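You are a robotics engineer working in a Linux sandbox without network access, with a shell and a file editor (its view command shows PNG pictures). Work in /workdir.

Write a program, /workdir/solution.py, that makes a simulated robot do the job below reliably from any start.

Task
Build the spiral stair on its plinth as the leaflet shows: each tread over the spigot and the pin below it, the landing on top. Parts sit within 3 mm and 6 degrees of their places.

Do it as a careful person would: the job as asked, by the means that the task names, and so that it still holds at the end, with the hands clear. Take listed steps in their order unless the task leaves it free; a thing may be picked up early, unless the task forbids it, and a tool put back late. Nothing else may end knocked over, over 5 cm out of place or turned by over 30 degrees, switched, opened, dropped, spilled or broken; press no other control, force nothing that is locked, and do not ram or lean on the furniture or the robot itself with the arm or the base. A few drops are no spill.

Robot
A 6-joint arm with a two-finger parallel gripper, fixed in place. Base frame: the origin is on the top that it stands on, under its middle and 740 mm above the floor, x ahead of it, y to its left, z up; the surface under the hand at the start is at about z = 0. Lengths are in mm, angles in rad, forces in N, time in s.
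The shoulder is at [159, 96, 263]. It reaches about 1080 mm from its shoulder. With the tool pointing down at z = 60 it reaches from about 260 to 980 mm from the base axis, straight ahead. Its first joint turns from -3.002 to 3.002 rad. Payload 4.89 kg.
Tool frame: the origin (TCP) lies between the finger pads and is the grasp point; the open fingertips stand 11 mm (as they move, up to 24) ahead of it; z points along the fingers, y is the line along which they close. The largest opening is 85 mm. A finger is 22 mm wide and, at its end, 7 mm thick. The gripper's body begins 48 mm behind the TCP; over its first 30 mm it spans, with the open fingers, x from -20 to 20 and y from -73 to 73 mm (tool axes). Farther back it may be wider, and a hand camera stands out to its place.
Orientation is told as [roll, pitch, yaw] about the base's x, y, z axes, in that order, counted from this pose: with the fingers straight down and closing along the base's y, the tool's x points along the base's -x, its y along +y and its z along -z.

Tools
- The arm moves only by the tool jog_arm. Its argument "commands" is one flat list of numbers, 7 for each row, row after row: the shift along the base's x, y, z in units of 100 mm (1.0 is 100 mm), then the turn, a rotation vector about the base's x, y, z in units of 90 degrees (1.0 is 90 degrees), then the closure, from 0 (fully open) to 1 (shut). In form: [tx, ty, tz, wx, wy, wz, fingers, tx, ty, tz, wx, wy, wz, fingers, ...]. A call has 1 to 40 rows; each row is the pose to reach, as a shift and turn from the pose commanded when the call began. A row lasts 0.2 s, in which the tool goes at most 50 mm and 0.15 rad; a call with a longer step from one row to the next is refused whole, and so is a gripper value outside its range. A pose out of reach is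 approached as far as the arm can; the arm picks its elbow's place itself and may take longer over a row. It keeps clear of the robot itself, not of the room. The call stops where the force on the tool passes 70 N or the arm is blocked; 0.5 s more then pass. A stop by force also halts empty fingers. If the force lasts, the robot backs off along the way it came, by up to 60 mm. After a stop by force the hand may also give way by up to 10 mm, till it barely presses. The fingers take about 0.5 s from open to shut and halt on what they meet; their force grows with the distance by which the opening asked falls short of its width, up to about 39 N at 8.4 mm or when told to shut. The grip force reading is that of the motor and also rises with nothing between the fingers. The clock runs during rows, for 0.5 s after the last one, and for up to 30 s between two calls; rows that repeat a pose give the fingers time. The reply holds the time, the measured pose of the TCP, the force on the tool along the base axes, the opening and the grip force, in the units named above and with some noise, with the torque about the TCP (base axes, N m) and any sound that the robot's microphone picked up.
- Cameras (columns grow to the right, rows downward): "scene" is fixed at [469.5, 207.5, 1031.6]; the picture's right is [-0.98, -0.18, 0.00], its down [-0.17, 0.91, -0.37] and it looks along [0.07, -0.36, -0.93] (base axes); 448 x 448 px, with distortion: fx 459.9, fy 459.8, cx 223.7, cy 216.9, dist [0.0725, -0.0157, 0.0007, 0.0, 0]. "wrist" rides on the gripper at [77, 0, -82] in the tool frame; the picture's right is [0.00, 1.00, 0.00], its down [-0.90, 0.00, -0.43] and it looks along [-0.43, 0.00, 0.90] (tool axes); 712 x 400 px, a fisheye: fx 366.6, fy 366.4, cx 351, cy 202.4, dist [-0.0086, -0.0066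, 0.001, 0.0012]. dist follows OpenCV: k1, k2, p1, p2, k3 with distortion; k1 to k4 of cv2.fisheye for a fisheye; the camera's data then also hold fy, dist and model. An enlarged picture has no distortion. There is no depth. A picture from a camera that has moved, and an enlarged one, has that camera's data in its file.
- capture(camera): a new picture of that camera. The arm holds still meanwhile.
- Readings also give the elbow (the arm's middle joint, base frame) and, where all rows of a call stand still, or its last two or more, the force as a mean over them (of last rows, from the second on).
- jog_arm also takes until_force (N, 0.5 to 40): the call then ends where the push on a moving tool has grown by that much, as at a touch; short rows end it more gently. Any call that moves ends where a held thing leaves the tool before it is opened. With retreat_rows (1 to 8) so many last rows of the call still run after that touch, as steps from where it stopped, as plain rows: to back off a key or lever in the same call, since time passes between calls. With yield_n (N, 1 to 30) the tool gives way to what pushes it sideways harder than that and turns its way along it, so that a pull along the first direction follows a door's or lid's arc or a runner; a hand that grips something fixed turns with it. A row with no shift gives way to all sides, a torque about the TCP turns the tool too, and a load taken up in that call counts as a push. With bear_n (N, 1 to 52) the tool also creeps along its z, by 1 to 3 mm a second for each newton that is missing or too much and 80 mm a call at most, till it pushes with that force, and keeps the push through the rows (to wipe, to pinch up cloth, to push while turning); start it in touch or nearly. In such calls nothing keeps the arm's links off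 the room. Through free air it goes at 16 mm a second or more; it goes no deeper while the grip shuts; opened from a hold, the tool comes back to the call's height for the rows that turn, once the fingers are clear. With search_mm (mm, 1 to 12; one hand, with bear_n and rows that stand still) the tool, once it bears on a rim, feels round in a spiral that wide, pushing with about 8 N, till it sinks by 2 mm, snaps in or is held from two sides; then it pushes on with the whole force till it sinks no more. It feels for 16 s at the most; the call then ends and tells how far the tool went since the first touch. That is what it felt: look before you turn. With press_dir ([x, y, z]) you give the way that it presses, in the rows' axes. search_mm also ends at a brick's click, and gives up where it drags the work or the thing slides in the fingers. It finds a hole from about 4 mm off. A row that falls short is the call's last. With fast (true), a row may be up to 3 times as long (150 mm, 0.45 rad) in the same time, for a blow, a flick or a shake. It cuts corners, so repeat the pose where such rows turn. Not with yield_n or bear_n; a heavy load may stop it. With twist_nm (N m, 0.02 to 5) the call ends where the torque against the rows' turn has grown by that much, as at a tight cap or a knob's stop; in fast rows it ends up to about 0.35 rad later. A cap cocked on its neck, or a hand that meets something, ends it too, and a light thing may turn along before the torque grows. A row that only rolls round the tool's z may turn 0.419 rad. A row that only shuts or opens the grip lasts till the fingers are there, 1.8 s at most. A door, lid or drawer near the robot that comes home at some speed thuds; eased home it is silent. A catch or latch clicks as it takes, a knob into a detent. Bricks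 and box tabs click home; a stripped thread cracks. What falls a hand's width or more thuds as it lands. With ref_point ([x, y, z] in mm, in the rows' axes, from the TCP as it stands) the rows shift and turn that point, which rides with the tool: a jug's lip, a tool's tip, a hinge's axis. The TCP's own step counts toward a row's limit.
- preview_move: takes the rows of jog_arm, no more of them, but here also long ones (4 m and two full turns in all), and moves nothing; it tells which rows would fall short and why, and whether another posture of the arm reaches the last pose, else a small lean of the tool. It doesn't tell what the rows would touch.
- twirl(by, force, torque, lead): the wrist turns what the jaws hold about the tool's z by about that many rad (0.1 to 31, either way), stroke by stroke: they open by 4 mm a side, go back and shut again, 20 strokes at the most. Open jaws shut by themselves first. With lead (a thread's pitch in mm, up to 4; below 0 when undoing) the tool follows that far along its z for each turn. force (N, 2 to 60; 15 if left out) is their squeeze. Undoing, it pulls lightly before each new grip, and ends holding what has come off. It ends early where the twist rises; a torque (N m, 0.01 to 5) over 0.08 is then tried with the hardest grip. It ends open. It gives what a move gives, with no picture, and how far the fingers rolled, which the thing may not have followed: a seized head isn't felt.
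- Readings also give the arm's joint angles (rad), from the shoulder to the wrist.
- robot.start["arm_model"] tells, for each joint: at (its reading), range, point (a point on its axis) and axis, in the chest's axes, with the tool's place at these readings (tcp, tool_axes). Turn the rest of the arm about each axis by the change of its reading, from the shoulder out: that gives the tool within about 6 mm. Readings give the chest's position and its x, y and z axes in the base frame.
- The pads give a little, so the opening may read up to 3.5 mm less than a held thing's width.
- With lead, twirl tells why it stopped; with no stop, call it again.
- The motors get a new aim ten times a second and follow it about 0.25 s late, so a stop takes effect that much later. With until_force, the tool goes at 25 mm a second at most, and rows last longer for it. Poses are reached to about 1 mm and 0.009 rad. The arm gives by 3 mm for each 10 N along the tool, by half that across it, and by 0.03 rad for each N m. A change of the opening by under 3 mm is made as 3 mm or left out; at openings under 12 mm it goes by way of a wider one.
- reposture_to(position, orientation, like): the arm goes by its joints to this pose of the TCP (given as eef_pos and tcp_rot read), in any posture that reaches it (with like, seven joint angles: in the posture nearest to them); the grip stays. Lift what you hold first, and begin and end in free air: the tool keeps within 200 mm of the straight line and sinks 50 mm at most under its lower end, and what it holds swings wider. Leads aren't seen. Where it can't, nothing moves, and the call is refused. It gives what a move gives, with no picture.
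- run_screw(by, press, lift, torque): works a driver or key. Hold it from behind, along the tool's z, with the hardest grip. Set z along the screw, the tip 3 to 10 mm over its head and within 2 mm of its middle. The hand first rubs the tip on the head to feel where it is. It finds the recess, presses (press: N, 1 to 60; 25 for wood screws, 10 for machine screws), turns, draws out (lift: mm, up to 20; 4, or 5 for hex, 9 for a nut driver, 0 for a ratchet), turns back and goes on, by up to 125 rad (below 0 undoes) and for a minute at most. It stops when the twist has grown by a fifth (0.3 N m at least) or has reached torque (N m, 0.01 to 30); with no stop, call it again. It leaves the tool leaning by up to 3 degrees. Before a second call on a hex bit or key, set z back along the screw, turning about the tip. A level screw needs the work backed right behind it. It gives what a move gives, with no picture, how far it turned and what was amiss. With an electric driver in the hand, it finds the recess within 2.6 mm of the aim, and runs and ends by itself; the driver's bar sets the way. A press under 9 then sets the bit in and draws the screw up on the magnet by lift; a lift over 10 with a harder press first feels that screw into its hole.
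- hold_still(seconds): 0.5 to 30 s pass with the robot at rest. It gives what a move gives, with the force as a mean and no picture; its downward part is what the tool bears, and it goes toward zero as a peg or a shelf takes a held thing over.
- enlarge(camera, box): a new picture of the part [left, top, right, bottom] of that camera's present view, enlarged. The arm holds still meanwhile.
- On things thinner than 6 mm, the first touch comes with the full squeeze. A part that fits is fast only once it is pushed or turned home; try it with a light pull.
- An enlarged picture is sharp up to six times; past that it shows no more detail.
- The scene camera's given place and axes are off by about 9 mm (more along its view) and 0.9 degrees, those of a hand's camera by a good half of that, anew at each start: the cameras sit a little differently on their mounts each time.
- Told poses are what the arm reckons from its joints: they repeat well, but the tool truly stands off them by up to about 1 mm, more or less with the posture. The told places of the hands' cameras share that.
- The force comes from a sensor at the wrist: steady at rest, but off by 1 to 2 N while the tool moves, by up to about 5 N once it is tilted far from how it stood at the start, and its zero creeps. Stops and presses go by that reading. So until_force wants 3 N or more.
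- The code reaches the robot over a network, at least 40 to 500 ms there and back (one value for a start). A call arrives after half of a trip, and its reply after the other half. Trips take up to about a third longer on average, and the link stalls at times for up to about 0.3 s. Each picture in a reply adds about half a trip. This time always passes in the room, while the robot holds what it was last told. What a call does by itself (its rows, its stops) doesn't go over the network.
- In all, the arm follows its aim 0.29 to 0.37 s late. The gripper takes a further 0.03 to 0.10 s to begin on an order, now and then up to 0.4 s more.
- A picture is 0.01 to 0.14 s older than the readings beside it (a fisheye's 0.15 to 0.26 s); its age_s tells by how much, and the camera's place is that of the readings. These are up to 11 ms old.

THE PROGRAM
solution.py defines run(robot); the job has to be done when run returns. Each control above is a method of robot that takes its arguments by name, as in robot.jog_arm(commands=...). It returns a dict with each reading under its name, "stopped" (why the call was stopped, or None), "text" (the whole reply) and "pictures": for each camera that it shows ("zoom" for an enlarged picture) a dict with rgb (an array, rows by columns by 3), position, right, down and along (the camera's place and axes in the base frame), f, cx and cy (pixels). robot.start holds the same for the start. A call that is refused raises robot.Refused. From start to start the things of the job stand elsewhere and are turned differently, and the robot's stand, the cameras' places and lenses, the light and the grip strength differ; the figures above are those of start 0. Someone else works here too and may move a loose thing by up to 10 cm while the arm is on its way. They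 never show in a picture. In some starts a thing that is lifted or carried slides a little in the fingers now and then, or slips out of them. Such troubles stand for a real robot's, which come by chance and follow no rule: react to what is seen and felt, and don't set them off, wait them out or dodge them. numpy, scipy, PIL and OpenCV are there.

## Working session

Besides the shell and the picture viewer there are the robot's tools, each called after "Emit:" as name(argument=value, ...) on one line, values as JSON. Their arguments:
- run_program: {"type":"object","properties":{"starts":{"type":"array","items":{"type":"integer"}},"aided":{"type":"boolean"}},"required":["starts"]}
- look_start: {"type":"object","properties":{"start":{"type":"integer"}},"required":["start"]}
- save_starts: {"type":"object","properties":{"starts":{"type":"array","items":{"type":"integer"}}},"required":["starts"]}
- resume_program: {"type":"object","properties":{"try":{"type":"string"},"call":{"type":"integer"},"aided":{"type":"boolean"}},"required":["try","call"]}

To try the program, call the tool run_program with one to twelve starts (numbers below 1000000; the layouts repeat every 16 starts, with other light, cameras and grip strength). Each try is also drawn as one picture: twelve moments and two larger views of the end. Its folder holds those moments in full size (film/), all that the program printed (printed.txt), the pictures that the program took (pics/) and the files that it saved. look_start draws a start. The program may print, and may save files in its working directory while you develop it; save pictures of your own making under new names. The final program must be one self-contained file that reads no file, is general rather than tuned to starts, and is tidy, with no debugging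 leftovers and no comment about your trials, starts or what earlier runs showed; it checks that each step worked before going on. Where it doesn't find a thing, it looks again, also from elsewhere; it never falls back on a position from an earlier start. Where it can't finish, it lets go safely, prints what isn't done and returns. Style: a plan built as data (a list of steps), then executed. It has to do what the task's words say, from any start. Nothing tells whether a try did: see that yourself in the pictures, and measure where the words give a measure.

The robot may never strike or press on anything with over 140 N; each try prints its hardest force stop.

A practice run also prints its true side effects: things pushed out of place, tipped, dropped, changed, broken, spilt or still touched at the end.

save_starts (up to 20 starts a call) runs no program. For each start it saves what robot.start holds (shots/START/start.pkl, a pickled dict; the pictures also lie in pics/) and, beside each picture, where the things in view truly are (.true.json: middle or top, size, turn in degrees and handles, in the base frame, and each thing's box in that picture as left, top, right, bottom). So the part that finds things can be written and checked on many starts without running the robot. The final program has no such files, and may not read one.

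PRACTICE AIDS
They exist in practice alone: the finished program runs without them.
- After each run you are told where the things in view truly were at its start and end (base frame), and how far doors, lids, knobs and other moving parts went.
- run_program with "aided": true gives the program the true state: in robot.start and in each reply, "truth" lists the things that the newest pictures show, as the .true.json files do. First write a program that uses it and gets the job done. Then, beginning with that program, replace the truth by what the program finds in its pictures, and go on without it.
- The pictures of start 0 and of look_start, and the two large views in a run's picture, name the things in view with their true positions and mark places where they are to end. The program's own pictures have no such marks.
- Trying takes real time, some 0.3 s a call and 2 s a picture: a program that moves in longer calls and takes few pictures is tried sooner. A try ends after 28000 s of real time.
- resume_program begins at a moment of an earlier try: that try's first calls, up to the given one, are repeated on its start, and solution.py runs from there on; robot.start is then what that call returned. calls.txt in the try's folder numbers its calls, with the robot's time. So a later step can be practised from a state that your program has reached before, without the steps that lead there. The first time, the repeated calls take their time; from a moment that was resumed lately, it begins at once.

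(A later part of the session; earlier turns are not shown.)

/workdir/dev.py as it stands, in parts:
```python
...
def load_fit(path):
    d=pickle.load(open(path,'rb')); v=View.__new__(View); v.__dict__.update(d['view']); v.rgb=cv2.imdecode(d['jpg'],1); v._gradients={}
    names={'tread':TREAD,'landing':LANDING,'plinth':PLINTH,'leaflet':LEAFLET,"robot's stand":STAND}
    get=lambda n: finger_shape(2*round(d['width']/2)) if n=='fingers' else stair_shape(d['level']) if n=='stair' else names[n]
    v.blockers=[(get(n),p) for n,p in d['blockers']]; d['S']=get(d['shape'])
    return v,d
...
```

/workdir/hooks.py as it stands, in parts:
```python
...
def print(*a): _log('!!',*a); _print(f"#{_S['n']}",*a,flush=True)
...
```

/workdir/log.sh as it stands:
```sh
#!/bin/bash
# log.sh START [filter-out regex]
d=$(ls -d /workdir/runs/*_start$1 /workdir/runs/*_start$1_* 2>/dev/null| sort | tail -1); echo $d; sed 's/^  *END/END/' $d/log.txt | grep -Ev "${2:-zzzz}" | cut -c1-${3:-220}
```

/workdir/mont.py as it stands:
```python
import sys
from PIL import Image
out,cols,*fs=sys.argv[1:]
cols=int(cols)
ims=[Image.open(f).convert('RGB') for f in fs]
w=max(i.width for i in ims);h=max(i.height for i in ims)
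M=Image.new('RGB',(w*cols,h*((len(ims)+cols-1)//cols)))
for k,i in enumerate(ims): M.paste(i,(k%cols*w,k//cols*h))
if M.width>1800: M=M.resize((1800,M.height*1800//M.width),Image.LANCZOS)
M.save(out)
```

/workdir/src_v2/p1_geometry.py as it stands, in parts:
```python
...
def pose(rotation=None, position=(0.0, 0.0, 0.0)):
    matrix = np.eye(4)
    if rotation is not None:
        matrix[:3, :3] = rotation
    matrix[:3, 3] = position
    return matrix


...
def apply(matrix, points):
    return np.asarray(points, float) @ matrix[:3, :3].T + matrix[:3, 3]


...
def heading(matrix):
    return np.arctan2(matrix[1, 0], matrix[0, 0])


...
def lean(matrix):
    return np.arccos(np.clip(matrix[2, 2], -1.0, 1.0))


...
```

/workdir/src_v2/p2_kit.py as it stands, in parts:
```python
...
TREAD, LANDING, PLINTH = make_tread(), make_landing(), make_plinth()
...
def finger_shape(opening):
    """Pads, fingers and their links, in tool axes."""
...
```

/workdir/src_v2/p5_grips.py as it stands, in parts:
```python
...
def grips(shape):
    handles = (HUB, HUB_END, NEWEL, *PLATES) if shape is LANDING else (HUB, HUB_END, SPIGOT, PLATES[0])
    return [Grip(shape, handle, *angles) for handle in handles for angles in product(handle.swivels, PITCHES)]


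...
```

```bash
cd /workdir && cat src/p3_pictures.py src/p7_survey.py | cut -c1-200
```

```text
# ---------------------------------------------------------------- pictures

class View:
    """A picture with its camera. `told` is the camera's pose as reported, `camera` the corrected one."""

    def __init__(self, picture, correction=np.eye(4)):
        self.rgb = np.asarray(picture["rgb"])
        axes = np.column_stack([picture["right"], picture["down"], picture["along"]])
        self.told = pose(Rotation.from_matrix(axes).as_matrix(), picture["position"])
        self.camera = self.told @ correction
        self.focal = float(picture["f"])
        self.centre = np.array([picture["cx"], picture["cy"]], float)
        self.lens = picture.get("model")
        self.distortion = picture.get("dist")
        self.blockers = []                   # (shape, pose) of things that stand in the way
        self._gradients = {}

    def pixels(self, local):
        """Pixels of points given in the camera's own axes."""
        if self.lens == "fisheye":
            radius = np.maximum(norm(local[..., :2], axis=-1, keepdims=True), 1e-9)
            angle = np.arctan2(radius, local[..., 2:])
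            bend = np.polyval([*self.distortion[3::-1], 1.0], np.minimum(angle, 1.3) ** 2)
            return self.centre + self.focal * local[..., :2] * angle * bend / radius
        flat = local[..., :2] / np.maximum(local[..., 2:], 1.0)
        if self.lens == "radial":
            square = np.minimum((flat ** 2).sum(-1, keepdims=True), 1.0)
            flat = flat * (1 + self.distortion[0] * square + self.distortion[1] * square ** 2)
        return self.centre + self.focal * flat

    def project(self, points):
        return self.pixels(apply(inverse(self.camera), points))

    def frames(self, pixels, border=4):
        return ((pixels > border) & (pixels < np.array(self.rgb.shape[1::-1]) - 1 - border)).all(-1)

    def shows(self, points):
        seen = self.frames(self.project(points))
        for shape, place in self.blockers:
            back = inverse(place)
            seen[seen] = ~shape.hides(apply(back, points[seen]), apply(back, self.camera[:3, 3]), 1.0)
        return seen

    def gradients(self, blur):
        """Gradients of brightness and of two colour ratios, alike in light and shade."""
        if blur not in self._gradients:
            logs = np.log(cv2.GaussianBlur(self.rgb.astype(np.float32), (0, 0), blur) + 14.0)
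            mixed = cv2.transform(logs, np.array([[0.33, 0.33, 0.33], [2.0, -2.0, 0.0], [0.0, 1.5, -1.5]]))
            self._gradients[blur] = [cv2.Sobel(mixed, cv2.CV_32F, *way, scale=blur / 8) for way in ((1, 0), (0, 1))]
        return self._gradients[blur]

    def trace(self, place, points, directions):
        """The pixels of edge points of a shape at the pose, and the edges' normals there."""
        pixels, ahead = self.pixels(apply(inverse(self.camera) @ place, [points, points + 0.1 * directions]))
        return pixels, unit(ahead - pixels)[:, ::-1] * [1, -1]

    def sketch(self, shape, place, stride=1):
        """A quick trace of the shape's edges, as if nothing stood in the way."""
        eye = apply(inverse(place), self.camera[:3, 3])
        grid = 2.0 ** round(np.log2(norm(eye) / 7))
        points, directions = shape.edges(tuple(np.round(eye / grid) * grid + 0.1))
        pixels, normals = self.trace(place, points[::stride], directions[::stride])
        framed = self.frames(pixels)
        return pixels[framed], normals[framed]

    def visible_edges(self, shape, place):
        """The shape's visible edge points (own axes), their pixels and the edges' normals there."""
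        points, directions = shape.edges(tuple(apply(inverse(place), self.camera[:3, 3])))
        seen = self.shows(apply(place, points))
        return points[seen], *self.trace(place, points[seen], directions[seen])

    def match(self, shape, place, reach):
        """Pairs each visible edge point with the likeliest edge in the picture within `reach` pixels."""
        points, pixels, normals = self.visible_edges(shape, place)
        if not len(points):
            return points, pixels, normals, np.zeros(0)
        blur = 1.0 if reach < 10 else 1.8
        offsets = np.arange(-np.ceil(reach) - 1, np.ceil(reach) + 2)
        spots = pixels[:, None] + offsets[:, None] * normals[:, None]
        by_x, by_y = (sample(image, spots) for image in self.gradients(blur))
        nx, ny = normals.T[:, :, None, None]
        across, along = norm(by_x * nx + by_y * ny, axis=2), norm(by_y * nx - by_x * ny, axis=2)
        before, here, after = across[:, :-2], across[:, 1:-1], across[:, 2:]
        strength = np.maximum(here - 2.0 * along[:, 1:-1] - 0.012, 0.0) * (here >= before) * (here > after)
        quality = strength / (strength + 0.03)
        best = (quality * np.exp(-0.7 * (offsets[1:-1] / reach) ** 2)).argmax(1)
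        at = np.arange(len(points)), best
        fine = 0.5 * (after[at] - before[at]) / np.maximum(2 * here[at] - before[at] - after[at], 1e-6)
        found = pixels + (offsets[1:-1][best] + np.clip(fine, -0.5, 0.5))[:, None] * normals
        return points, found, normals, quality[at]

    def support(self, shape, place):
        """The share of the shape's visible edges that the picture bears out, and their number."""
        quality = self.match(shape, place, 1.0)[3]
        return (np.minimum(quality / 0.3, 1.0).mean() if len(quality) else 0.0), len(quality)


def sample(image, spots):
    return cv2.remap(image, np.clip(spots, -9999, 9999).astype(np.float32), None, cv2.INTER_LINEAR)


def fit_edges(layout, spread, reaches):
    """Least-squares fit of a few numbers to the edges in some views.

    layout(numbers) gives (view, shape, pose) triples; `spread` is how far from zero each number is expected.
    """
    spread = np.asarray(spread, float)
    numbers = np.zeros(len(spread))
    for reach in reaches:
        matches = [view.match(shape, place, reach) for view, shape, place in layout(numbers * spread)]
        quality = np.concatenate([match[3] for match in matches])

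        def misses(trial):
            return np.concatenate([((view.project(apply(place, points)) - found) * normals).sum(1)
                                   for (view, _, place), (points, found, normals, _)
                                   in zip(layout(trial * spread), matches)])

        miss = misses(numbers)
        slopes = np.column_stack([(misses(numbers + step) - miss) * 100 for step in np.eye(len(spread)) / 100])
        change = np.zeros(len(spread))
        for scale in np.maximum(reach * np.array([0.6, 0.4, 0.3, 0.2, 0.2]), 0.6):
            weights = quality / (1 + ((miss + slopes @ change) / scale) ** 2) ** 2 / (3 * scale) ** 2
            change = -np.linalg.solve(slopes.T * weights @ slopes + np.eye(len(spread)),
                                      slopes.T @ (weights * miss) + numbers)
        numbers += change
    return numbers * spread


def refine(view, shape, place, spread, reach=0.06):
    """The pose near `place` that fits the picture best; its edges may start off by `reach` of its radius."""
    per_mm = view.focal / norm(apply(place, shape.middle) - view.camera[:3, 3])
    reaches = np.geomspace(max(reach * shape.radius * per_mm, 3.0), 2.0, 7)
    return nudged(place, fit_edges(lambda change: [(view, shape, nudged(place, change))], spread, reaches))


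def edge_maps(view, per_mm, cell):
    """For each of twelve directions, in which cells there is an edge that is not of a known thing."""
    unknown = np.ones(view.rgb.shape[:2], np.float32)
    for shape, place in view.blockers:
        for pixel in view.sketch(shape, place)[0].astype(int).tolist():
            cv2.circle(unknown, pixel, round(1.5 * per_mm), 0.3, -1)
    by_x, by_y = view.gradients(1.8)
    xx, xy, yy = (by_x ** 2).sum(2), (by_x * by_y).sum(2), (by_y ** 2).sum(2)
    across = [np.sqrt(abs(xx * c * c + 2 * xy * c * s + yy * s * s))
              for c, s, _ in polar(1.0, np.arange(12) * np.pi / 12).tolist()]
    for way in range(12):
        strength = np.maximum(across[way] - 1.5 * across[way - 6] - 0.015, 0.0)
        pooled = cv2.dilate(unknown * strength / (strength + 0.06), np.ones((cell + 1 | 1,) * 2))
        yield cv2.GaussianBlur(pooled[::cell, ::cell], (0, 0), 0.8)


def search(view, shape, places, span, coarseness=1):
    """Slides the shape's edges over the picture by up to `span` mm, from each pose. Best poses first."""
    eye, distance = view.camera[:3, 3], max(apply(inverse(view.camera) @ places[0], shape.middle)[2], 50.0)
    per_mm = view.focal / distance
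    cell = max(1, round(0.022 * coarseness * shape.radius * per_mm))
    steps = int(span * per_mm / cell) + 1
    maps = np.array([np.pad(edges, steps + 1) for edges in edge_maps(view, per_mm, cell)])
    windows = np.lib.stride_tricks.sliding_window_view(maps, (2 * steps + 1,) * 2, (1, 2))
    results = []
    for place in places:
        pixels, normals = view.sketch(shape, place, 2 * coarseness - 1)
        ways = np.round(np.arctan2(normals[:, 1], normals[:, 0]) * 12 / np.pi).astype(int) % 12
        columns, rows = np.round(pixels / cell).astype(int).T + 1
        scores = windows[ways, rows, columns].sum(0) / (len(pixels) + 60 / coarseness)
        shift = (np.array(np.unravel_index(scores.argmax(), scores.shape))[::-1] - steps) * cell
        middle = apply(place, shape.middle)
        sight = middle + view.camera[:3, :2] @ shift / per_mm - eye
        level = min(max((middle[2] - eye[2]) / min(sight[2], -1.0), 0.85), 1.15)
        results.append((scores.max(), shifted(place, eye + level * sight - middle)))
    return [place for _, place in sorted(results, key=lambda result: -result[0])]


def locate(view, shape, places, span, tries=3, spread=(5, 5, 5, 0.1, 0.1, 0.1), least_points=60):
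    """The best fitting pose from the given guesses, and the share of its edges that the picture bears out."""
    best = places[0], 0.0
    for place in search(view, shape, places, span)[:tries]:
        for _ in range(2):
            place = refine(view, shape, place, spread)
            share, count = view.support(shape, place)
            if count >= least_points and share > best[1]:
                best = place, share
            if not 0.3 < share < 0.8:
                break
        if best[1] >= 0.8:
            break
    return best


def tumbled(view, shape, spot, height):
    """Likely poses for a part that rests near the spot, at about that height, and may be turned any way."""
    rests = [resting(shape, rotation, spot, height) for rotation in Rotation.random(12000, 0).as_matrix()]
    guesses = []
    for place in search(view, shape, rests, 50.0, 2)[:50]:
        middle = apply(place, shape.middle)
        sight = unit(middle - view.camera[:3, 3])
        guesses += [pose(turn(0.07 * np.array(jolt)), middle + 12.0 * farther * sight) @ shifted(place, -middle)
                    for farther, *jolt in product((0, -1, 1), repeat=4)]
    return guesses


def spun(shape, place, angles):
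    """The pose turned about the vertical through the shape's middle by each of the angles."""
    return [swung(place, apply(place, shape.middle), angle) for angle in angles]


CELL, MAP_HEIGHT = 5.0, 21.0                 # a map of the bench, at about the height of the plates
BENCH_MAP = np.dstack([*np.meshgrid(*[np.arange(-1150, 1150, CELL)] * 2), np.full((460, 460), MAP_HEIGHT)])


def colour_map(view, weights):
    """A mix of the logarithms of red, green and blue on the map, and which cells are in the picture."""
    pixels = view.project(BENCH_MAP)
    logs = np.log(cv2.GaussianBlur(view.rgb.astype(np.float32), (0, 0), 0.8) + 6.0)
    return sample(logs @ np.float32(weights), pixels), view.frames(pixels, 1)


def patches(view):
    """Spots where something of a part's size, and not yet known, is yellower than its ground. Clearest first."""
    yellow, framed = colour_map(view, (0.6, 0.4, -1.0))
    yellow = cv2.GaussianBlur(np.where(framed, yellow, np.median(yellow[framed])), (0, 0), 0.8)
    relief = cv2.morphologyEx(yellow, cv2.MORPH_TOPHAT, cv2.getStructuringElement(cv2.MORPH_ELLIPSE, (21, 21)))
    raised = framed & (relief > 0.12)
    raised[raised] = view.shows(BENCH_MAP[raised])
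    scores = cv2.GaussianBlur(np.tanh(relief / 0.5) * raised, (0, 0), 3.2)
    peaks = (scores == cv2.dilate(scores, np.ones((11, 11)))) & (scores > 0.22)
    return list(BENCH_MAP[peaks][np.argsort(-scores[peaks])])


def plinth_sighting(view):
    """How clearly a square of the plinth's size is redder than what is around it, and its pose."""
    red, framed = colour_map(view, (1.0, -1.0, 0.0))
    half, best = int(PLINTH.radius / CELL) + 5, (0.0, np.eye(4))
    for angle in np.radians(np.arange(0, 90, 5)):
        inside = np.zeros((2 * half + 1,) * 2, np.float32)
        corners = (PLINTH.face @ about_z(angle).T)[:, :2] / CELL * 0.95 + half
        cv2.fillPoly(inside, [np.round(corners * 16).astype(np.int32)], 1.0, shift=4)
        means, variance, seen = [], 0.004, 1.0
        for area in (inside, cv2.dilate(inside, np.ones((7, 7))) - inside):
            share, first, second = (cv2.filter2D(framed * red ** power, -1, area / area.sum()) for power in range(3))
            share = np.maximum(share, 0.05)
            means.append(first / share)
            variance, seen = variance + abs(second / share - means[-1] ** 2), seen * share
        scores = (means[0] - means[1]) / np.sqrt(variance) * seen
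        if scores.max() > best[0]:
            best = scores.max(), pose(about_z(angle), BENCH_MAP.reshape(-1, 3)[scores.argmax()] * LEVEL)
    return best


def leaflet_pose(views, plinth):
    """The pose near the plinth at which the leaflet's outline best parts white from what is darker."""
    ups, sides = np.linspace(0.08, 0.92, 6), np.linspace(-185, 185, 8)
    whites = [np.log(cv2.medianBlur(np.ascontiguousarray(view.rgb.min(2)), 3) + np.float32(8)) for view in views]

    def outline(inset):
        spots = [(up, side * (210 - inset)) for up in ups for side in (-1, 1)]
        spots += [(up, side) for up in (inset / 328, 1 - inset / 328) for side in sides]
        return np.array([up * LEAFLET_SLOPE + [0, side, 0] for up, side in spots])

    def best_near(origin, degrees, backs, asides, inset):
        offsets, best = box_corners(backs, asides, (0,))[:, None], (-np.inf, None)
        for angle in np.radians(degrees):
            facing, scores = origin @ pose(about_z(angle)), 0.0
            for view, white in zip(views, whites):
                inside, outside = (view.project(apply(facing, offsets + outline(way * inset))) for way in (1, -1))
                contrast = np.clip(sample(white, inside) - sample(white, outside) - 0.25, -0.3, 0.5)
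                scores = scores + (contrast * view.frames(inside, 1) * view.frames(outside, 1)).sum(1)
            if scores.max() > best[0]:
                best = scores.max(), facing @ pose(None, offsets[scores.argmax(), 0])
        return best[1]

    rough = best_near(plinth, np.arange(0, 360, 3), np.arange(50, 340, 10), np.arange(-204, 205, 12), 13)
    return best_near(rough, np.arange(-6, 6.1, 0.75), np.arange(-18, 19, 3), np.arange(-36, 37, 3), 6)
# ---------------------------------------------------------------- finding and measuring

class Surveyor(Bench):
    """Finds the things on the bench and keeps their poses up to date."""

    def __init__(self, robot):
        super().__init__(robot)
        self.lens = View(robot.start["pictures"]["wrist"])
        self.mount = inverse(self.arm.tool) @ self.lens.told
        self.correction = np.eye(4)          # of the hand camera's told pose
        self.scene_shift = np.zeros(3)       # and of the scene camera's
        self.last_seen = []                  # spots at which lost parts were
        self.stair_moved = False

    # ---- pictures

    def blocked(self, view, tool, but=()):
        things = [Part(finger_shape(2 * round(self.arm.width / 2)), tool), *self.things([*but, self.leaflet])]
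        if self.held and self.held not in but:
            things.append(self.held.carried_by(tool))
        view.blockers = [(thing.shape, thing.place) for thing in things]
        return view

    def tool_in(self, view):
        """The tool's pose when a picture was taken from the hand."""
        return view.told @ inverse(self.mount)

    def foreseen(self, tool, but=()):
        """The hand camera's view from a pose of the tool, without taking a picture."""
        view = copy.copy(self.lens)
        view.camera = tool @ self.mount @ self.correction
        return self.blocked(view, tool, but)

    def overview(self, picture=None):
        view = View(picture or self.robot.capture(camera="scene")["pictures"]["scene"])
        view.camera = shifted(view.told, self.scene_shift)
        return self.blocked(view, self.arm.tool)

    def snap(self, points=None, room=0.0, but=()):
        """A picture from the hand, enlarged on the points with `room` mm around them."""
        if points is None:
            picture = self.robot.capture(camera="wrist")["pictures"]["wrist"]
        else:
            wide = self.foreseen(self.arm.tool)
            pixels, size = wide.project(points), np.array(wide.rgb.shape[1::-1])
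            border = 6 + room * wide.focal / norm(points.mean(0) - wide.camera[:3, 3])
            low = np.clip(pixels.min(0) - border, [40, 0], size - [100, 60])
            high = np.clip(pixels.max(0) + border, low + 60, size - [40, 0])
            picture = self.robot.enlarge(camera="wrist", box=[int(v) for v in (*low, *high)])["pictures"]["zoom"]
        view = View(picture, self.correction)
        return self.blocked(view, self.tool_in(view), but)

    def look_at(self, thing, distance, spin=None, tilt=0.25):
        """Brings the hand to where its camera sees the thing from about that far. False if it cannot."""
        arm, middle, points = self.arm, thing.middle(), thing.wire()[::len(thing.shape.wire) // 60]
        wanted = arm.spin(arm.commanded) if spin is None else spin
        asides = (-0.6, 0.6) if self.held else (0.0,)
        options = []
        for yaw, more, farther, aside in product(np.radians(range(0, 360, 20)), (0, 0.2, 0.4), (1, 1.3, 1.6), asides):
            rotation = about_z(yaw) @ FINGERS_DOWN
            sight = distance * farther * np.array([-np.sin(tilt + more), aside, np.cos(tilt + more)])
            tool = pose(rotation, middle - rotation @ (self.mount[:3, 3] + sight))
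            if arm.reaches(tool) and tool[2, 3] > 140:
                unseen = 1 - self.foreseen(tool, [thing]).shows(points).mean()
                options.append((abs(arm.spin(tool) - wanted) + 3 * more + 3 * farther + 8 * unseen, tool))
        if not self.held:
            arm.opening = FULL_OPENING
        return self.go(tool for _, tool in sorted(options, key=lambda option: option[0]))

    def other_side(self):
        """An angle of the last joint that gives the camera a new view."""
        return wrap(self.arm.spin(self.arm.commanded) + 2.2)

    # ---- measuring

    def measure(self, thing, span):
        """Finds the thing within `span` mm of its known place and notes its pose. False if it is not there."""
        view = self.snap(thing.wire(), span, [thing])
        place, share = locate(view, thing.shape, spun(thing.shape, thing.place, (-0.05, 0.0, 0.05)), span)
        if share >= SURE:
            thing.place = place
        return share >= SURE

    def measure_held(self):
        """Finds how the part sits in the fingers. False if the picture does not show that."""
        part = self.held
        if self.arm.width < 2.0:
            raise Setback(f"the {part.shape.name} has left the fingers")
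        view = self.snap(part.carried_by(self.arm.tool).wire(), 4.0, [part])
        pivot = self.grip.handle.place[:3, 3]
        slides = product((0, -10, -20), (-0.1, 0.0, 0.1), np.arange(-0.6, 0.61, 0.06), np.arange(-0.3, 0.31, 0.06))
        for changes in ([(0, 0, 0, 0)], slides):
            guesses = [self.tool_in(view) @ part.place @ pose(turn(twist), pivot + UP * drop) @ pose(None, -pivot)
                       for drop, *twist in changes]
            place, share = locate(view, part.shape, guesses, 14.0, tries=6)
            if share >= CERTAIN:
                break
        if share >= SURE:
            part.place = inverse(self.tool_in(view)) @ place
        return share >= SURE

    # ---- the plinth

    def find_plinth(self):
        """Sights the plinth, if need be with the arm out of the way, then measures it from above."""
        arm, scene = self.arm, View(self.robot.start["pictures"]["scene"]).camera
        watched = scene[:3, 3] - scene[:3, 2] * scene[2, 3] / scene[2, 2]
        lookout = arm.tool_at(arm.shoulder * LEVEL + unit(arm.outward(watched)) * 420 + UP * 350, -UP, 0.0)
        for aside in (None, 0.5, -0.5, 0.0):
            self.stair = None
            if aside is not None and not self.go([swung(lookout, arm.shoulder, aside)]):
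                continue
            score, place = max(map(plinth_sighting, (self.overview(), self.snap())), key=lambda sighting: sighting[0])
            if score > 1.2 and norm(place[:3, 3] - watched) < 450:
                self.stair = Part(PLINTH, place)
                self.go([self.aloft(arm.tool_at(place[:3, 3], -UP, 0.0), 350.0)])
                if self.look_at(self.stair, 330.0) and self.measure_stair():
                    return
        self.stair = None
        raise Setback("the plinth is not to be seen")

    def measure_stair(self):
        """Finds the plinth and what is on it, within a hand's width of its known place."""
        stair, spread = self.stair, (10, 10, 10, 0.02, 0.02, 0.1)
        view = self.snap(stair.wire(), 90.0, [stair])
        guesses = [shifted(stair.place, offset) @ pose(about_z(angle)) for angle in np.radians(range(-45, 45, 3))
                   for offset in box_corners((-75, 0, 75), (-75, 0, 75), (0,))]
        place, _ = locate(view, stair.shape, guesses, 45.0, 8, spread)
        quarters = [refine(view, stair.shape, place @ pose(about_z(k * np.pi / 2)), spread, 0.016) for k in range(4)]
        shares = [view.support(stair.shape, quarter)[0] for quarter in quarters]
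        if max(shares) >= SURE:
            stair.place, self.stair_moved = levelled(quarters[np.argmax(shares)]), False
        return max(shares) >= SURE

    def calibrate(self):
        """Finds how the cameras truly sit, from views of the plinth, and where the leaflet stands."""
        stair, sights, around = self.stair, [], []
        self.stair_moved = True              # till the views agree
        for spin, tilt, distance in ((0.0, 0.35, 330.0), (-2.0, 0.15, 270.0), (2.0, 0.5, 270.0)):
            self.look_at(stair, distance, spin, tilt)
            view = self.snap(stair.wire(), 15.0, [stair])
            around.append(self.snap())
            place, share = locate(view, PLINTH, spun(PLINTH, stair.place, (-0.03, 0, 0.03)), 35.0,
                                  spread=(10, 10, 10, 0.02, 0.02, 0.1))
            if share < SURE:
                raise Setback("the plinth is not where it was")
            sights.append((view.told, inverse(view.camera) @ place))
        corners = PLINTH.face + UP * PLINTH_TOP

        def plinth(numbers):
            return pose(about_z(heading(stair.place) + numbers[8]), stair.place[:3, 3] * LEVEL + [*numbers[6:8], 0.0])

        def misses(numbers):
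            seen = [apply(told @ nudged(np.eye(4), numbers[:6]) @ place, corners) for told, place in sights]
            return np.r_[np.ravel(seen - apply(plinth(numbers), corners)), numbers[:3] / 10, numbers[3:6] / 0.015]

        fit = least_squares(misses, np.zeros(9), x_scale="jac")
        if abs(fit.fun[:-6]).max() > 2.5:
            raise Setback("the views of the plinth do not agree")
        self.correction, stair.place, self.stair_moved = nudged(np.eye(4), fit.x[:6]), plinth(fit.x), False
        first_picture = self.robot.start["pictures"]["scene"]
        shift = (stair.place - plinth_sighting(View(first_picture))[1])[:3, 3]
        self.scene_shift = shift if norm(shift) < 70 else np.zeros(3)
        for view in around:
            view.camera = view.told @ self.correction
        self.leaflet = Part(LEAFLET, leaflet_pose([*around, self.overview(first_picture)], stair.place))
        along = self.leaflet.place[:3, 1]
        self.arm.rear = -along * np.sign(self.arm.outward(stair.place[:3, 3]) @ along)

    # ---- the loose parts

    def missing(self):
        """The kinds of part of which fewer are known than the stair needs."""
        known = [part.shape for part in (*self.built, *self.loose, self.held) if part]
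        return [shape for shape in (TREAD, LANDING) if known.count(shape) < KIT.count(shape)]

    def lose(self, part):
        """Forgets where a part is, along with its neighbours, which it may have pushed."""
        self.last_seen = [part.middle() * LEVEL + UP * MAP_HEIGHT]
        self.loose = [other for other in self.loose if norm((other.middle() - part.middle()) * LEVEL) > 180]

    def may_lie_at(self, spot):
        """Whether a spot is on the open bench, and not taken by a known part."""
        back, aside, _ = apply(inverse(self.leaflet.place), spot)
        return (norm(spot - self.stair.place[:3, 3]) < 650 and back < (0 if abs(aside) < 210 else WALL_BEHIND_LEAFLET)
                and all(norm((spot - part.middle()) * LEVEL) > 42 for part in self.loose))

    def guesses_at(self, view, spot):
        """Kinds of part with poses to try near the spot, and how far off these may be. The likeliest first."""
        for shape in (LANDING, TREAD):
            yield shape, spun(shape, resting(shape, np.eye(3), spot, BOARD_TOP / 2), np.radians(range(0, 360, 6))), 50.0
        sight = (spot - view.camera[:3, 3]) / (spot[2] - view.camera[2, 3])
        on_stair = norm((spot - self.stair.place[:3, 3]) * LEVEL) < 150
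        for height in np.arange(BOARD_TOP, RISE + on_stair * seat(len(self.built))[2, 3], 32.0):
            for shape in self.missing():
                yield shape, tumbled(view, shape, spot + sight * height, height), 8.0

    def identify(self, spot, lenient):
        """Tries the parts on a picture of the spot, and notes the one that fits."""
        view = self.snap(spot + box_corners((-60, 60), (-60, 60), (-20, 60)), 35.0)
        known = [*self.loose, *(part.carried_by(self.stair.place) for part in self.built)]
        best, best_share = None, SURE if lenient else SURE + 0.08
        for shape, guesses, span in self.guesses_at(view, spot):
            place, share = locate(view, shape, guesses, span, 8, (8, 8, 8, 0.15, 0.15, 0.15), 140 if lenient else 220)
            if share > best_share and not any(alike(place, part.place, 15.0, np.inf) for part in known):
                best, best_share = Part(shape, place), share
            if best_share >= CERTAIN:
                break
        if best:
            self.loose.append(best)

    def inspect(self, spot, again):
        """Identifies the parts around a spot; when it is looked at again, from another side."""
        likely = Part(TREAD, resting(TREAD, np.eye(3), spot, 0.0))
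        if self.missing() and self.look_at(likely, 360.0, self.other_side() if again else None, 0.35):
            near = [patch for patch in patches(self.snap()) if norm(patch - spot) < 220]
            for patch in near + [spot]:
                if self.missing() and self.may_lie_at(patch):
                    self.identify(patch, again)

    def find_parts(self):
        """Looks where parts were lost, where the scene camera shows some, then all round, till all are known."""
        centre, row = self.stair.place[:3, 3] * LEVEL + UP * MAP_HEIGHT, heading(self.leaflet.place) + np.pi / 2
        for again, spot in product((False, True), self.last_seen):
            self.inspect(spot, again)
        for again in (False, True):
            for spot in patches(self.overview())[:12] if self.missing() else []:
                if norm(spot - centre) < 480 and self.may_lie_at(spot):
                    self.inspect(spot, again)
            for spot in (*centre + polar(280.0, row + np.radians([0, 180, 40, 140, 90])), centre):
                self.inspect(spot, again)
        if self.missing():
            raise DeadEnd(f"a {self.missing()[0].name} is not to be found")
        self.last_seen = []
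```

```bash
cd /workdir && cat seg.sh; cat hooks.py | head -120; cat x_drop.py; ls runs 2>/dev/null | tail -12; ls
```

```text
#!/bin/bash
/workdir/log.sh $1 "${4:-preview}" ${5:-190} | awk -v a=$2 -v b=$3 '{n=substr($1,2)+0; if(n>=a&&n<=b)print}'; echo


# ================= development hooks (not part of the final program)
import time as _time, pickle as _pickle, traceback as _tb
np.set_printoptions(precision=1,suppress=True,linewidth=200)
_S=dict(n=0,pic=0,b=None,truth=None,t0=_time.time())
def _P(T): return f"[{T[0,3]:.1f} {T[1,3]:.1f} {T[2,3]:.1f}] yaw {np.degrees(heading(T)):.1f} lean {np.degrees(lean(T)):.1f}"
_print=print
def _log(*a):
    with open('log.txt','a') as f: _print(f"#{_S['n']}",*a,file=f)
def print(*a): _log('!!',*a); _print(f"#{_S['n']}",*a,flush=True)
_locate=locate
def locate(view,shape,places,span,*a,**k):
    t=_time.process_time(); place,share=_locate(view,shape,places,span,*a,**k); _S['pic']+=1
    im=view.rgb.copy(); _,px,_=view.visible_edges(shape,place); q=view.match(shape,place,1.0)[3]
    for (u,v),w in zip(px,q): cv2.circle(im,(int(round(u*16)),int(round(v*16))),14,(0,255,255) if w>.15 else (255,0,255),-1,cv2.LINE_AA,4)
    cv2.imwrite(f"fit{_S['pic']:03d}.jpg",im[...,::-1])
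    v=copy.copy(view); v._gradients={}
    _pickle.dump(dict(view={k:x for k,x in v.__dict__.items() if k not in('blockers','rgb')},jpg=cv2.imencode('.jpg',view.rgb,[cv2.IMWRITE_JPEG_QUALITY,97,cv2.IMWRITE_JPEG_SAMPLING_FACTOR,cv2.IMWRITE_JPEG_SAMPLING_FACTOR_444])[1],blockers=[(s.name,p) for s,p in view.blockers],width=_S['b'].arm.width,level=len(_S['b'].built),shape=shape.name,places=places[:200],span=span,place=place,a=a,k=k),open(f"fit{_S['pic']:03d}.pkl",'wb'))
    _log(f"  fit{_S['pic']:03d} {shape.name} share {share:.2f} n {len(px)} {_P(place)} moved {norm(place[:3,3]-places[len(places)//2][:3,3]):.1f} cpu {_time.process_time()-t:.1f}")
    return place,share
class _Spy:
    def __init__(s,r): s._r=r; s.start=r.start; s.Refused=r.Refused
    def __getattr__(s,name):
        def call(**k):
            if _time.time()-_S['t0']>2400 or _time.process_time()>700: raise RuntimeError('dev time cap')
            r=getattr(s._r,name)(**k); _S['n']+=1
            if name=='preview_move' and 'short' in r['text']: _log('  preview:',r['text'][r['text'].find('('):][:130])
            if name=='jog_arm':
                extra=[l for l in r['text'].split('\n') if l.split(':')[0] not in('clock','eef_pos','tcp_rot','ft_force','mean force','wrist_torque','grip_width','finger_force','joint angles','elbow','chest position','chest axes','stops so far',"joints allow a turn about the tool's z of")]
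                if extra or 'until_force' in k: _log('  jog',r['clock'],r['eef_pos'],'F',r['ft_force'],'w',r['grip_width'],[e[:110] for e in extra])
            if r.get('truth'):
                now={(t['name'],tuple(t['centre']),t['yaw'],t['tilt']) for t in r['truth']}
                new=now-(_S['truth'] or set()); _S['truth']=now|(_S['truth'] or set())
                if new and not (_S['b'] and _S['b'].held): _log('  TRUE',[x for x in new if 'blank' not in x[0]])
            return r
        return call
def _wrap(cls,name):
    f=getattr(cls,name)
    def g(self,*a,**k):
        _S['b']=self; t=_time.process_time()
        r=f(self,*a,**k); x=''
        if name=='calibrate': x=f"{self.correction[:3,3]} {np.degrees(turn_vector(self.correction[:3,:3]))} plinth {_P(self.stair.place)} leaflet {_P(self.leaflet.place@pose(None,[96.5,0,0]))}"
        if name=='measure_held':
            d=self.grip.tool@self.held.place; x=f"off {d[:3,3]} {np.degrees(turn_vector(d[:3,:3]))} w {self.arm.width}"
        if name=='approach': x=f"{_P(r[0].place)} grip w{r[1].width} cost {r[1].cost:.1f} {_P(r[1].tool)}"
        if name=='measure_seat': x=_P(self.next_seat())
        if name=='find_parts' and _time.process_time()-t<.05: return r
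        _log(name,x,f"cpu {_time.process_time()-t:.1f}"); return r
    setattr(cls,name,g)
for _n in 'find_plinth calibrate find_parts approach pick park measure_seat measure_held set_on_stair check_stair'.split(): _wrap(Builder,_n)
PLAN=[Step(n,getattr(Builder,f.__name__),a,k) for n,f,a,k in PLAN]
_run=run
def run(robot):
    if 'arm_model' not in robot.start: robot.start['arm_model']=ARM_MODEL
    for c in('wrist','scene'):
        if c not in robot.start['pictures']: robot.start['pictures'][c]=robot.capture(camera=c)['pictures'][c]
    try: _run(_Spy(robot))
    finally: print(f"END built {_S['b'] and len(_S['b'].built)} calls {_S['n']} real {_time.time()-_S['t0']:.0f} cpu {_time.process_time():.0f}")

# practice only: put parts into awkward poses to exercise the recovery
_pick=Builder.pick; _D=dict(rng=None,done=set())
def pick(self):
    _pick(self)
    arm=self.arm
    if _D['rng'] is None: _D['rng']=np.random.default_rng(int(abs(self.robot.start['eef_pos'][0]*10)))
    rng=_D['rng']; level=len(self.built)
    if level in _D['done'] or level in (0,2): return
    _D['done'].add(level)
    here=self.held.carried_by(arm.tool).middle()*LEVEL
    f=rng.uniform(0,.75); here=here*(1-f)+self.stair.place[:3,3]*LEVEL*f
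    goals=[]
    for k in range(200):
        a=rng.uniform(0,6.28); l=rng.uniform(.7,1.4)
        goals.append(arm.tool_at(here+UP*(120+k),polar(np.sin(l),a,-np.cos(l)),rng.uniform(-2.9,2.9)))
    if self.go(goals):
        arm.set_opening(60.0); arm.set_opening(0.0)
        raise Setback('TEST DROP')
Builder.pick=pick
018_start15
018_start2
018_start27
018_start9
019_start16
019_start19
019_start20
019_start23
019_start24
019_start26
019_start28
019_start29
build.sh
common.py
d.py
dev.py
ed.py
hooks.py
lay.py
log.sh
mont.py
pics
runs
seg.sh
shapefit.py
shots
solution.py
src
src_v1
src_v2
start0
stat.py
t1.py
t2.py
t3.py
t4.py
t5.py
t6.py
tri.py
x_drop.py
x_lift.py
x_probe.py
x_wrap.py
```

```bash
cd /workdir && ./seg.sh 29 150 185 | head -70
```

```text
#154 !! fit tread 4: TEST DROP
#159   fit053 landing share 0.22 n 479 [660.7 -266.1 4.2] yaw -178.8 lean 3.9 moved 31.1 cpu 0.4
#159   fit054 tread share 0.27 n 290 [656.5 -269.9 6.3] yaw 151.0 lean 3.3 moved 29.6 cpu 0.4
#159   fit055 tread share 0.77 n 472 [654.5 -245.5 15.2] yaw -177.1 lean 89.8 moved 23.9 cpu 1.5
#159 find_parts  cpu 5.7
#162 approach [654.5 -245.5 15.2] yaw -177.1 lean 89.8 grip w12 cost 8.5 [5.0 -18.7 44.0] yaw -75.0 lean 105.0 cpu 7.2
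#163   fit056 tread share 0.80 n 391 [654.3 -245.8 15.0] yaw -176.8 lean 90.3 moved 0.4 cpu 0.1
#165   jog 310.1 [669.6, -291.0, 39.8] F [0.0, -0.9, 1.4] w 28.5 ['stopped in row 18: the force on the tool changed by as much as was asked; the commanded pose now lies on the r']
#165   TRUE [('stair landing', (888.0, -293.0, 51.0), -119.0, 0)]
#166 !! fit tread 4: the fingers did not get round the tread
#170 approach [654.3 -245.8 15.0] yaw -176.8 lean 90.3 grip w12 cost 8.6 [5.0 -18.7 44.0] yaw 105.0 lean 105.0 cpu 4.3
#171   fit057 tread share 0.84 n 393 [655.4 -245.8 15.0] yaw -176.8 lean 90.1 moved 1.1 cpu 0.1
#173   jog 331.1 [671.2, -291.2, 39.6] F [-0.7, -0.6, 1.3] w 28.5 ['stopped in row 18: the force on the tool changed by as much as was asked; the commanded pose now lies on the r']
#174 !! fit tread 4: the fingers did not get round the tread
#177 approach [655.4 -245.8 15.0] yaw -176.8 lean 90.1 grip w12 cost 8.5 [-0.0 -22.4 38.5] yaw 90.0 lean 90.0 cpu 4.7
#178   fit058 tread share 0.85 n 457 [654.9 -245.2 14.8] yaw -176.8 lean 90.2 moved 0.7 cpu 0.1
#180   jog 347.1 [679.5, -283.0, 38.7] F [0.0, -0.4, 1.0] w 28.5 ['stopped in row 18: the force on the tool changed by as much as was asked; the commanded pose now lies on the r']
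#181 !! fit tread 4: the fingers did not get round the tread
#185 approach [654.9 -245.2 14.8] yaw -176.8 lean 90.2 grip w12 cost 8.5 [-0.0 -22.4 38.5] yaw -90.0 lean 90.0 cpu 4.7
```

```bash
cd /workdir && ls 019_start29 | head -8; ls 019_start29/pics | sed -n 60,70p; python mont.py /tmp/m.png 2 019_start29/fit055.jpg 019_start29/fit056.jpg 019_start29/fit057.jpg 019_start29/fit058.jpg; sed -n 160,168p 019_start29/calls.txt | cut -c1-220; cat dev.py | head -50
```

```text
import glob,pickle,json,sys,time
from PIL import Image
for f in sorted(glob.glob('/workdir/src/p*.py')): exec(compile(open(f).read(),f,'exec'))
np.set_printoptions(precision=2,suppress=True,linewidth=160)
def overlay(view,items,gain=1.0):
    im=(255*(view.rgb/255.)**gain).astype(np.uint8).copy()
    for shape,place in items:
        _,px,_=view.visible_edges(shape,place); q=view.match(shape,place,1.0)[3]
        for (u,v),k in zip(px,q): cv2.circle(im,(int(round(u*16)),int(round(v*16))),14,(0,255,255) if k>.15 else (255,0,255),-1,cv2.LINE_AA,4)
    return im
def montage(ims,path,cols=2,width=1500):
    h=max(i.shape[0] for i in ims);w=max(i.shape[1] for i in ims)
    M=Image.new('RGB',(w*cols,h*((len(ims)+cols-1)//cols)))
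    for k,i in enumerate(ims): M.paste(Image.fromarray(i),(k%cols*w,k//cols*h))
    if M.width>width: M=M.resize((width,M.height*width//M.width),Image.LANCZOS)
    M.save(path)
def true_pose(t):
    off={'stair tread':[35.5,0,0],'stair landing':[35.5,17.8,0],'stair plinth':[0,0,0],'leaflet':[96.5,0,0]}[t['name']]
    R=about_z(np.radians(t['yaw']+{'stair plinth':-90,'leaflet':90}.get(t['name'],0)))
    return pose(R,np.array([*t['centre'][:2],t['foot_top_z'][0]])-R@off)
def load_view(path):
    d=json.load(open(path.replace('.png','.json'))); d['rgb']=np.array(Image.open(path).convert('RGB')); return View(d)
def truths(s):
    out={}
    for k in [k for k in [*range(32),41,42,43,59] if k%16==s%16]:
        for c in('scene','wrist'):
            t=json.load(open(f'/workdir/shots/{k}/pics/000_{c}.true.json')); t=t if isinstance(t,list) else t['things']
            for x in t:
                if not any(y['name']==x['name'] and norm(np.subtract(y['centre'],x['centre']))<10 for y in out.values()): out[len(out)]=x
    if not any(x['name']=='leaflet' for x in out.values()): out[-1]=dict(name='leaflet',centre=[510.0,-500.0,133.0],yaw=180.0,foot_top_z=[0,265])
    return list(out.values())
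STARTS=[*range(32),41,42,43,59]
def start_of(s): return pickle.load(open(f'/workdir/shots/{s}/start.pkl','rb'))
def stair_shape(n):
    s=PLINTH
    for k in range(n): s=Shape('stair').join(s,np.eye(4)).join(KIT[k],seat(k))
    return s
def load_fit(path):
    d=pickle.load(open(path,'rb')); v=View.__new__(View); v.__dict__.update(d['view']); v.rgb=cv2.imdecode(d['jpg'],1); v._gradients={}
    names={'tread':TREAD,'landing':LANDING,'plinth':PLINTH,'leaflet':LEAFLET,"robot's stand":STAND}
    get=lambda n: finger_shape(2*round(d['width']/2)) if n=='fingers' else stair_shape(d['level']) if n=='stair' else names[n]
    v.blockers=[(get(n),p) for n,p in d['blockers']]; d['S']=get(d['shape'])
    return v,d
def P(T): return f"[{T[0,3]:.1f} {T[1,3]:.1f} {T[2,3]:.1f}] yaw {np.degrees(heading(T)):.1f} lean {np.degrees(lean(T)):.1f}"ls: cannot access '019_start29': No such file or directory
ls: cannot access '019_start29/pics': No such file or directory
Traceback (most recent call last):
  File "/workdir/mont.py", line 5, in <module>
    ims=[Image.open(f).convert('RGB') for f in fs]
         ~~~~~~~~~~^^^
FileNotFoundError: [Errno 2] No such file or directory: '019_start29/fit055.jpg'
sed: can't read 019_start29/calls.txt: No such file or directory
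```

View /tmp/m.png

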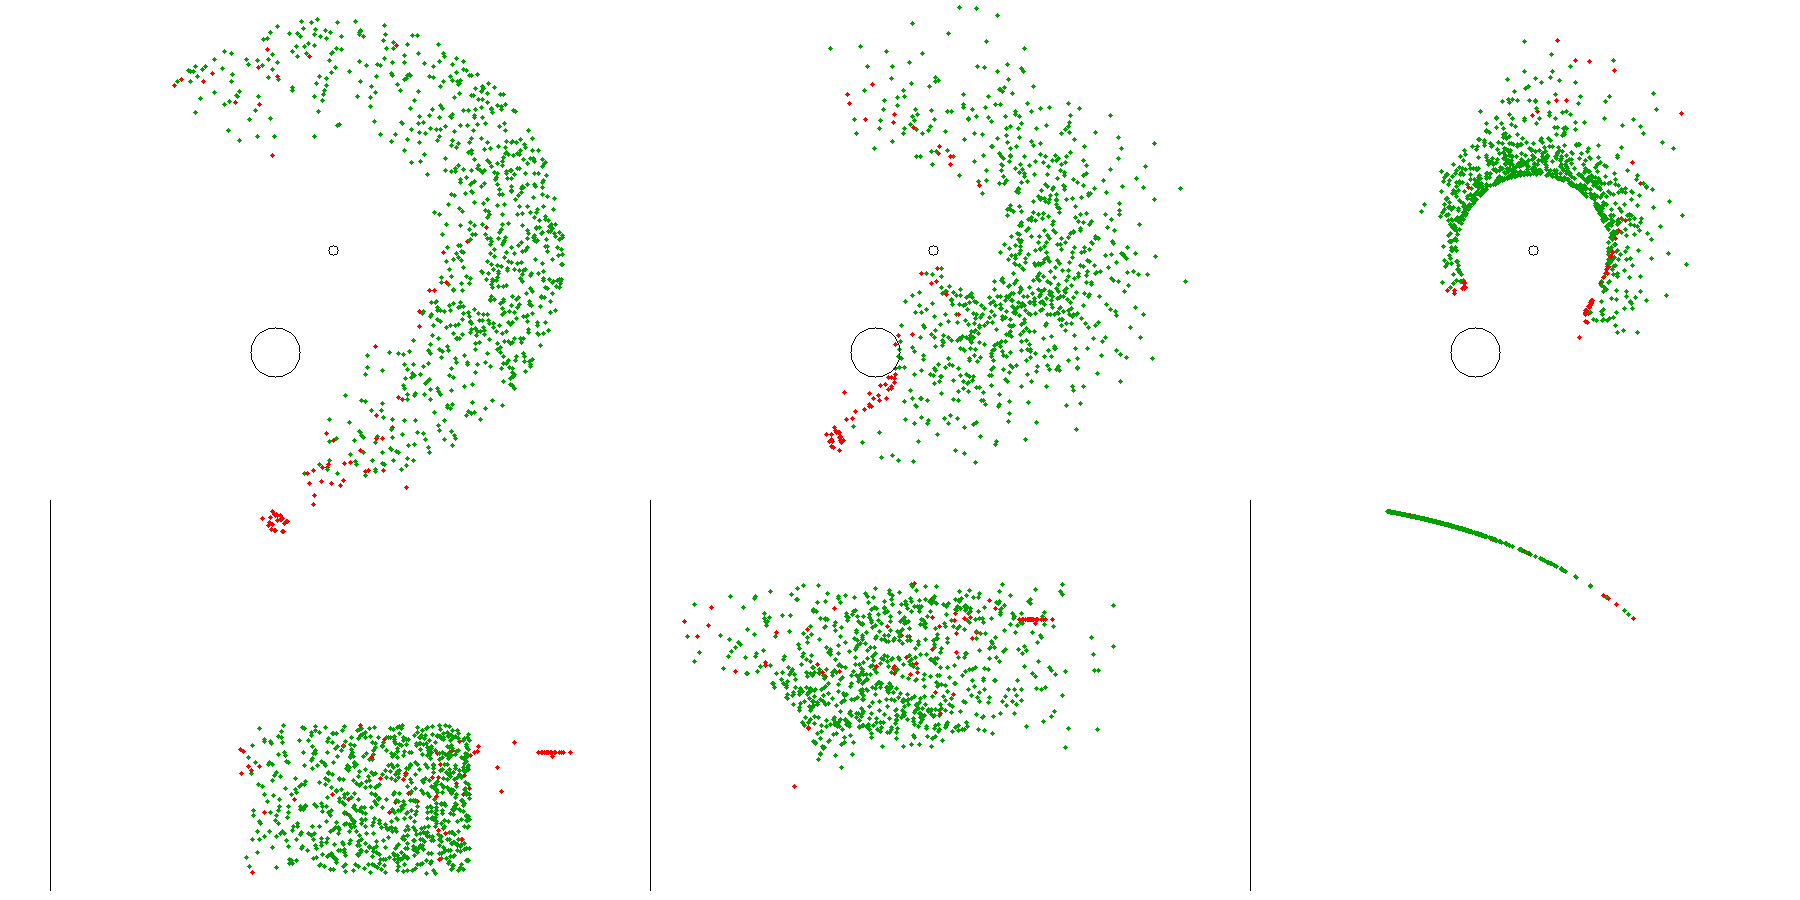

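```bash
cd /workdir && R=runs/019_start29; ls $R | head -4; python mont.py /tmp/m29.png 2 $R/fit055.jpg $R/fit056.jpg $R/fit057.jpg $R/fit058.jpg; sed -n 163,167p $R/calls.txt | cut -c1-200
```

```text
calls.txt
film
film.png
fit001.jpg
163 304.5 s enlarge
164 305.8 s jog_arm
165 310.1 s jog_arm
166 312.1 s jog_arm
167 313.1 s hold_still
```

View /tmp/m29.png

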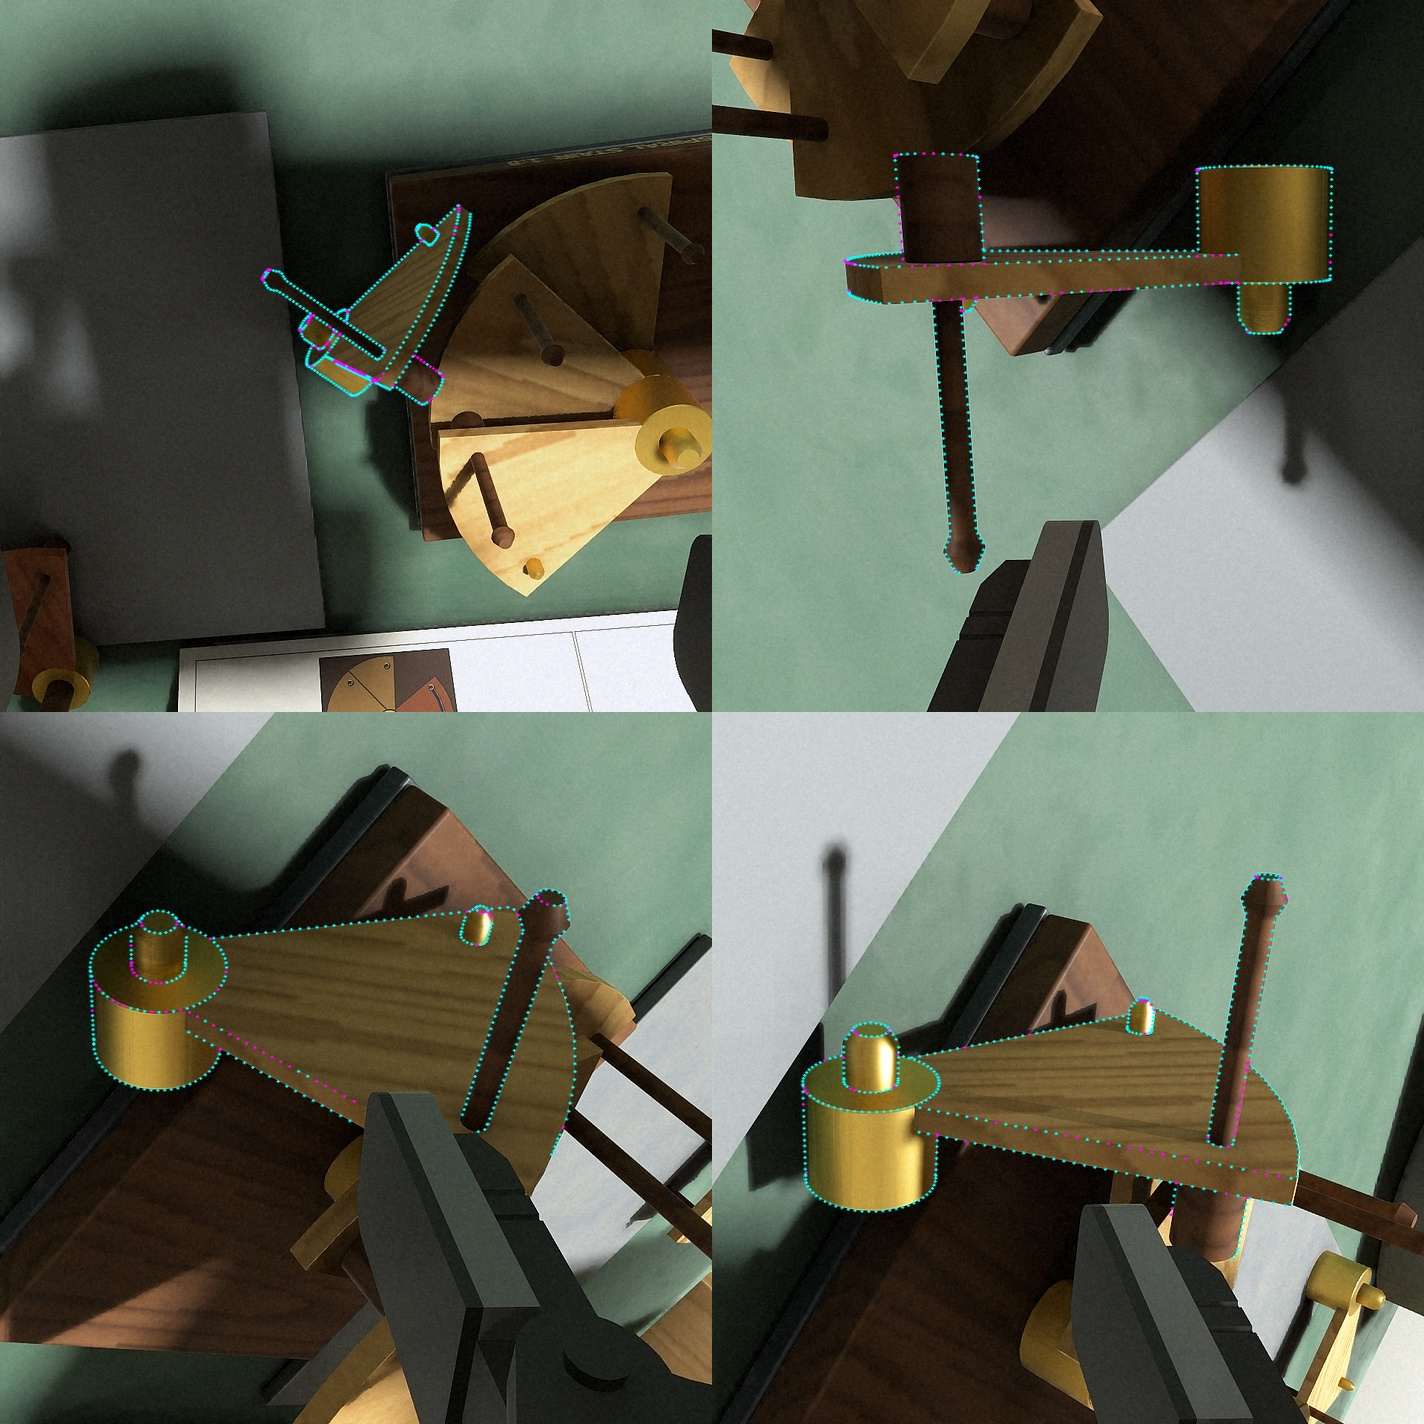

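```bash
cd /workdir && cat > /tmp/a.py <<'E'
import sys; sys.path.insert(0,'/workdir')
from dev import *
for fit,pos,g in (('056',[669.6,-291.0,39.8],([5.0,-18.7,44.0],-75,105)),('057',[671.2,-291.2,39.6],([5.0,-18.7,44.0],105,105)),('058',[679.5,-283.0,38.7],([0,-22.4,38.5],90,90))):
    v,d=load_fit(f'runs/019_start29/fit{fit}.pkl')
    for rough in grips(TREAD):
        if rough.width==12 and abs(np.degrees(heading(rough.tool))-g[1])<1 and abs(np.degrees(lean(rough.tool))-g[2])<1:
            for gr in rough.variants:
                if norm(gr.tool[:3,3]-g[0])<.3:
                    tool=d['place']@gr.tool; at=pose(tool[:3,:3],pos)
                    print(fit,'goal',tool[:3,3],'stop',pos,'lowest finger point at goal',apply(tool,finger_shape(28).wire)[:,2].min().round(1),'at stop',apply(at,finger_shape(28).wire)[:,2].min().round(1))
E
python /tmp/a.py
```

```text
056 goal [ 665.78 -289.33   31.88] stop [669.6, -291.0, 39.8] lowest finger point at goal -0.9 at stop 7.0
057 goal [ 666.91 -289.23   32.04] stop [671.2, -291.2, 39.6] lowest finger point at goal -0.7 at stop 6.8
058 goal [ 672.25 -282.92   30.94] stop [679.5, -283.0, 38.7] lowest finger point at goal -0.9 at stop 6.9
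```

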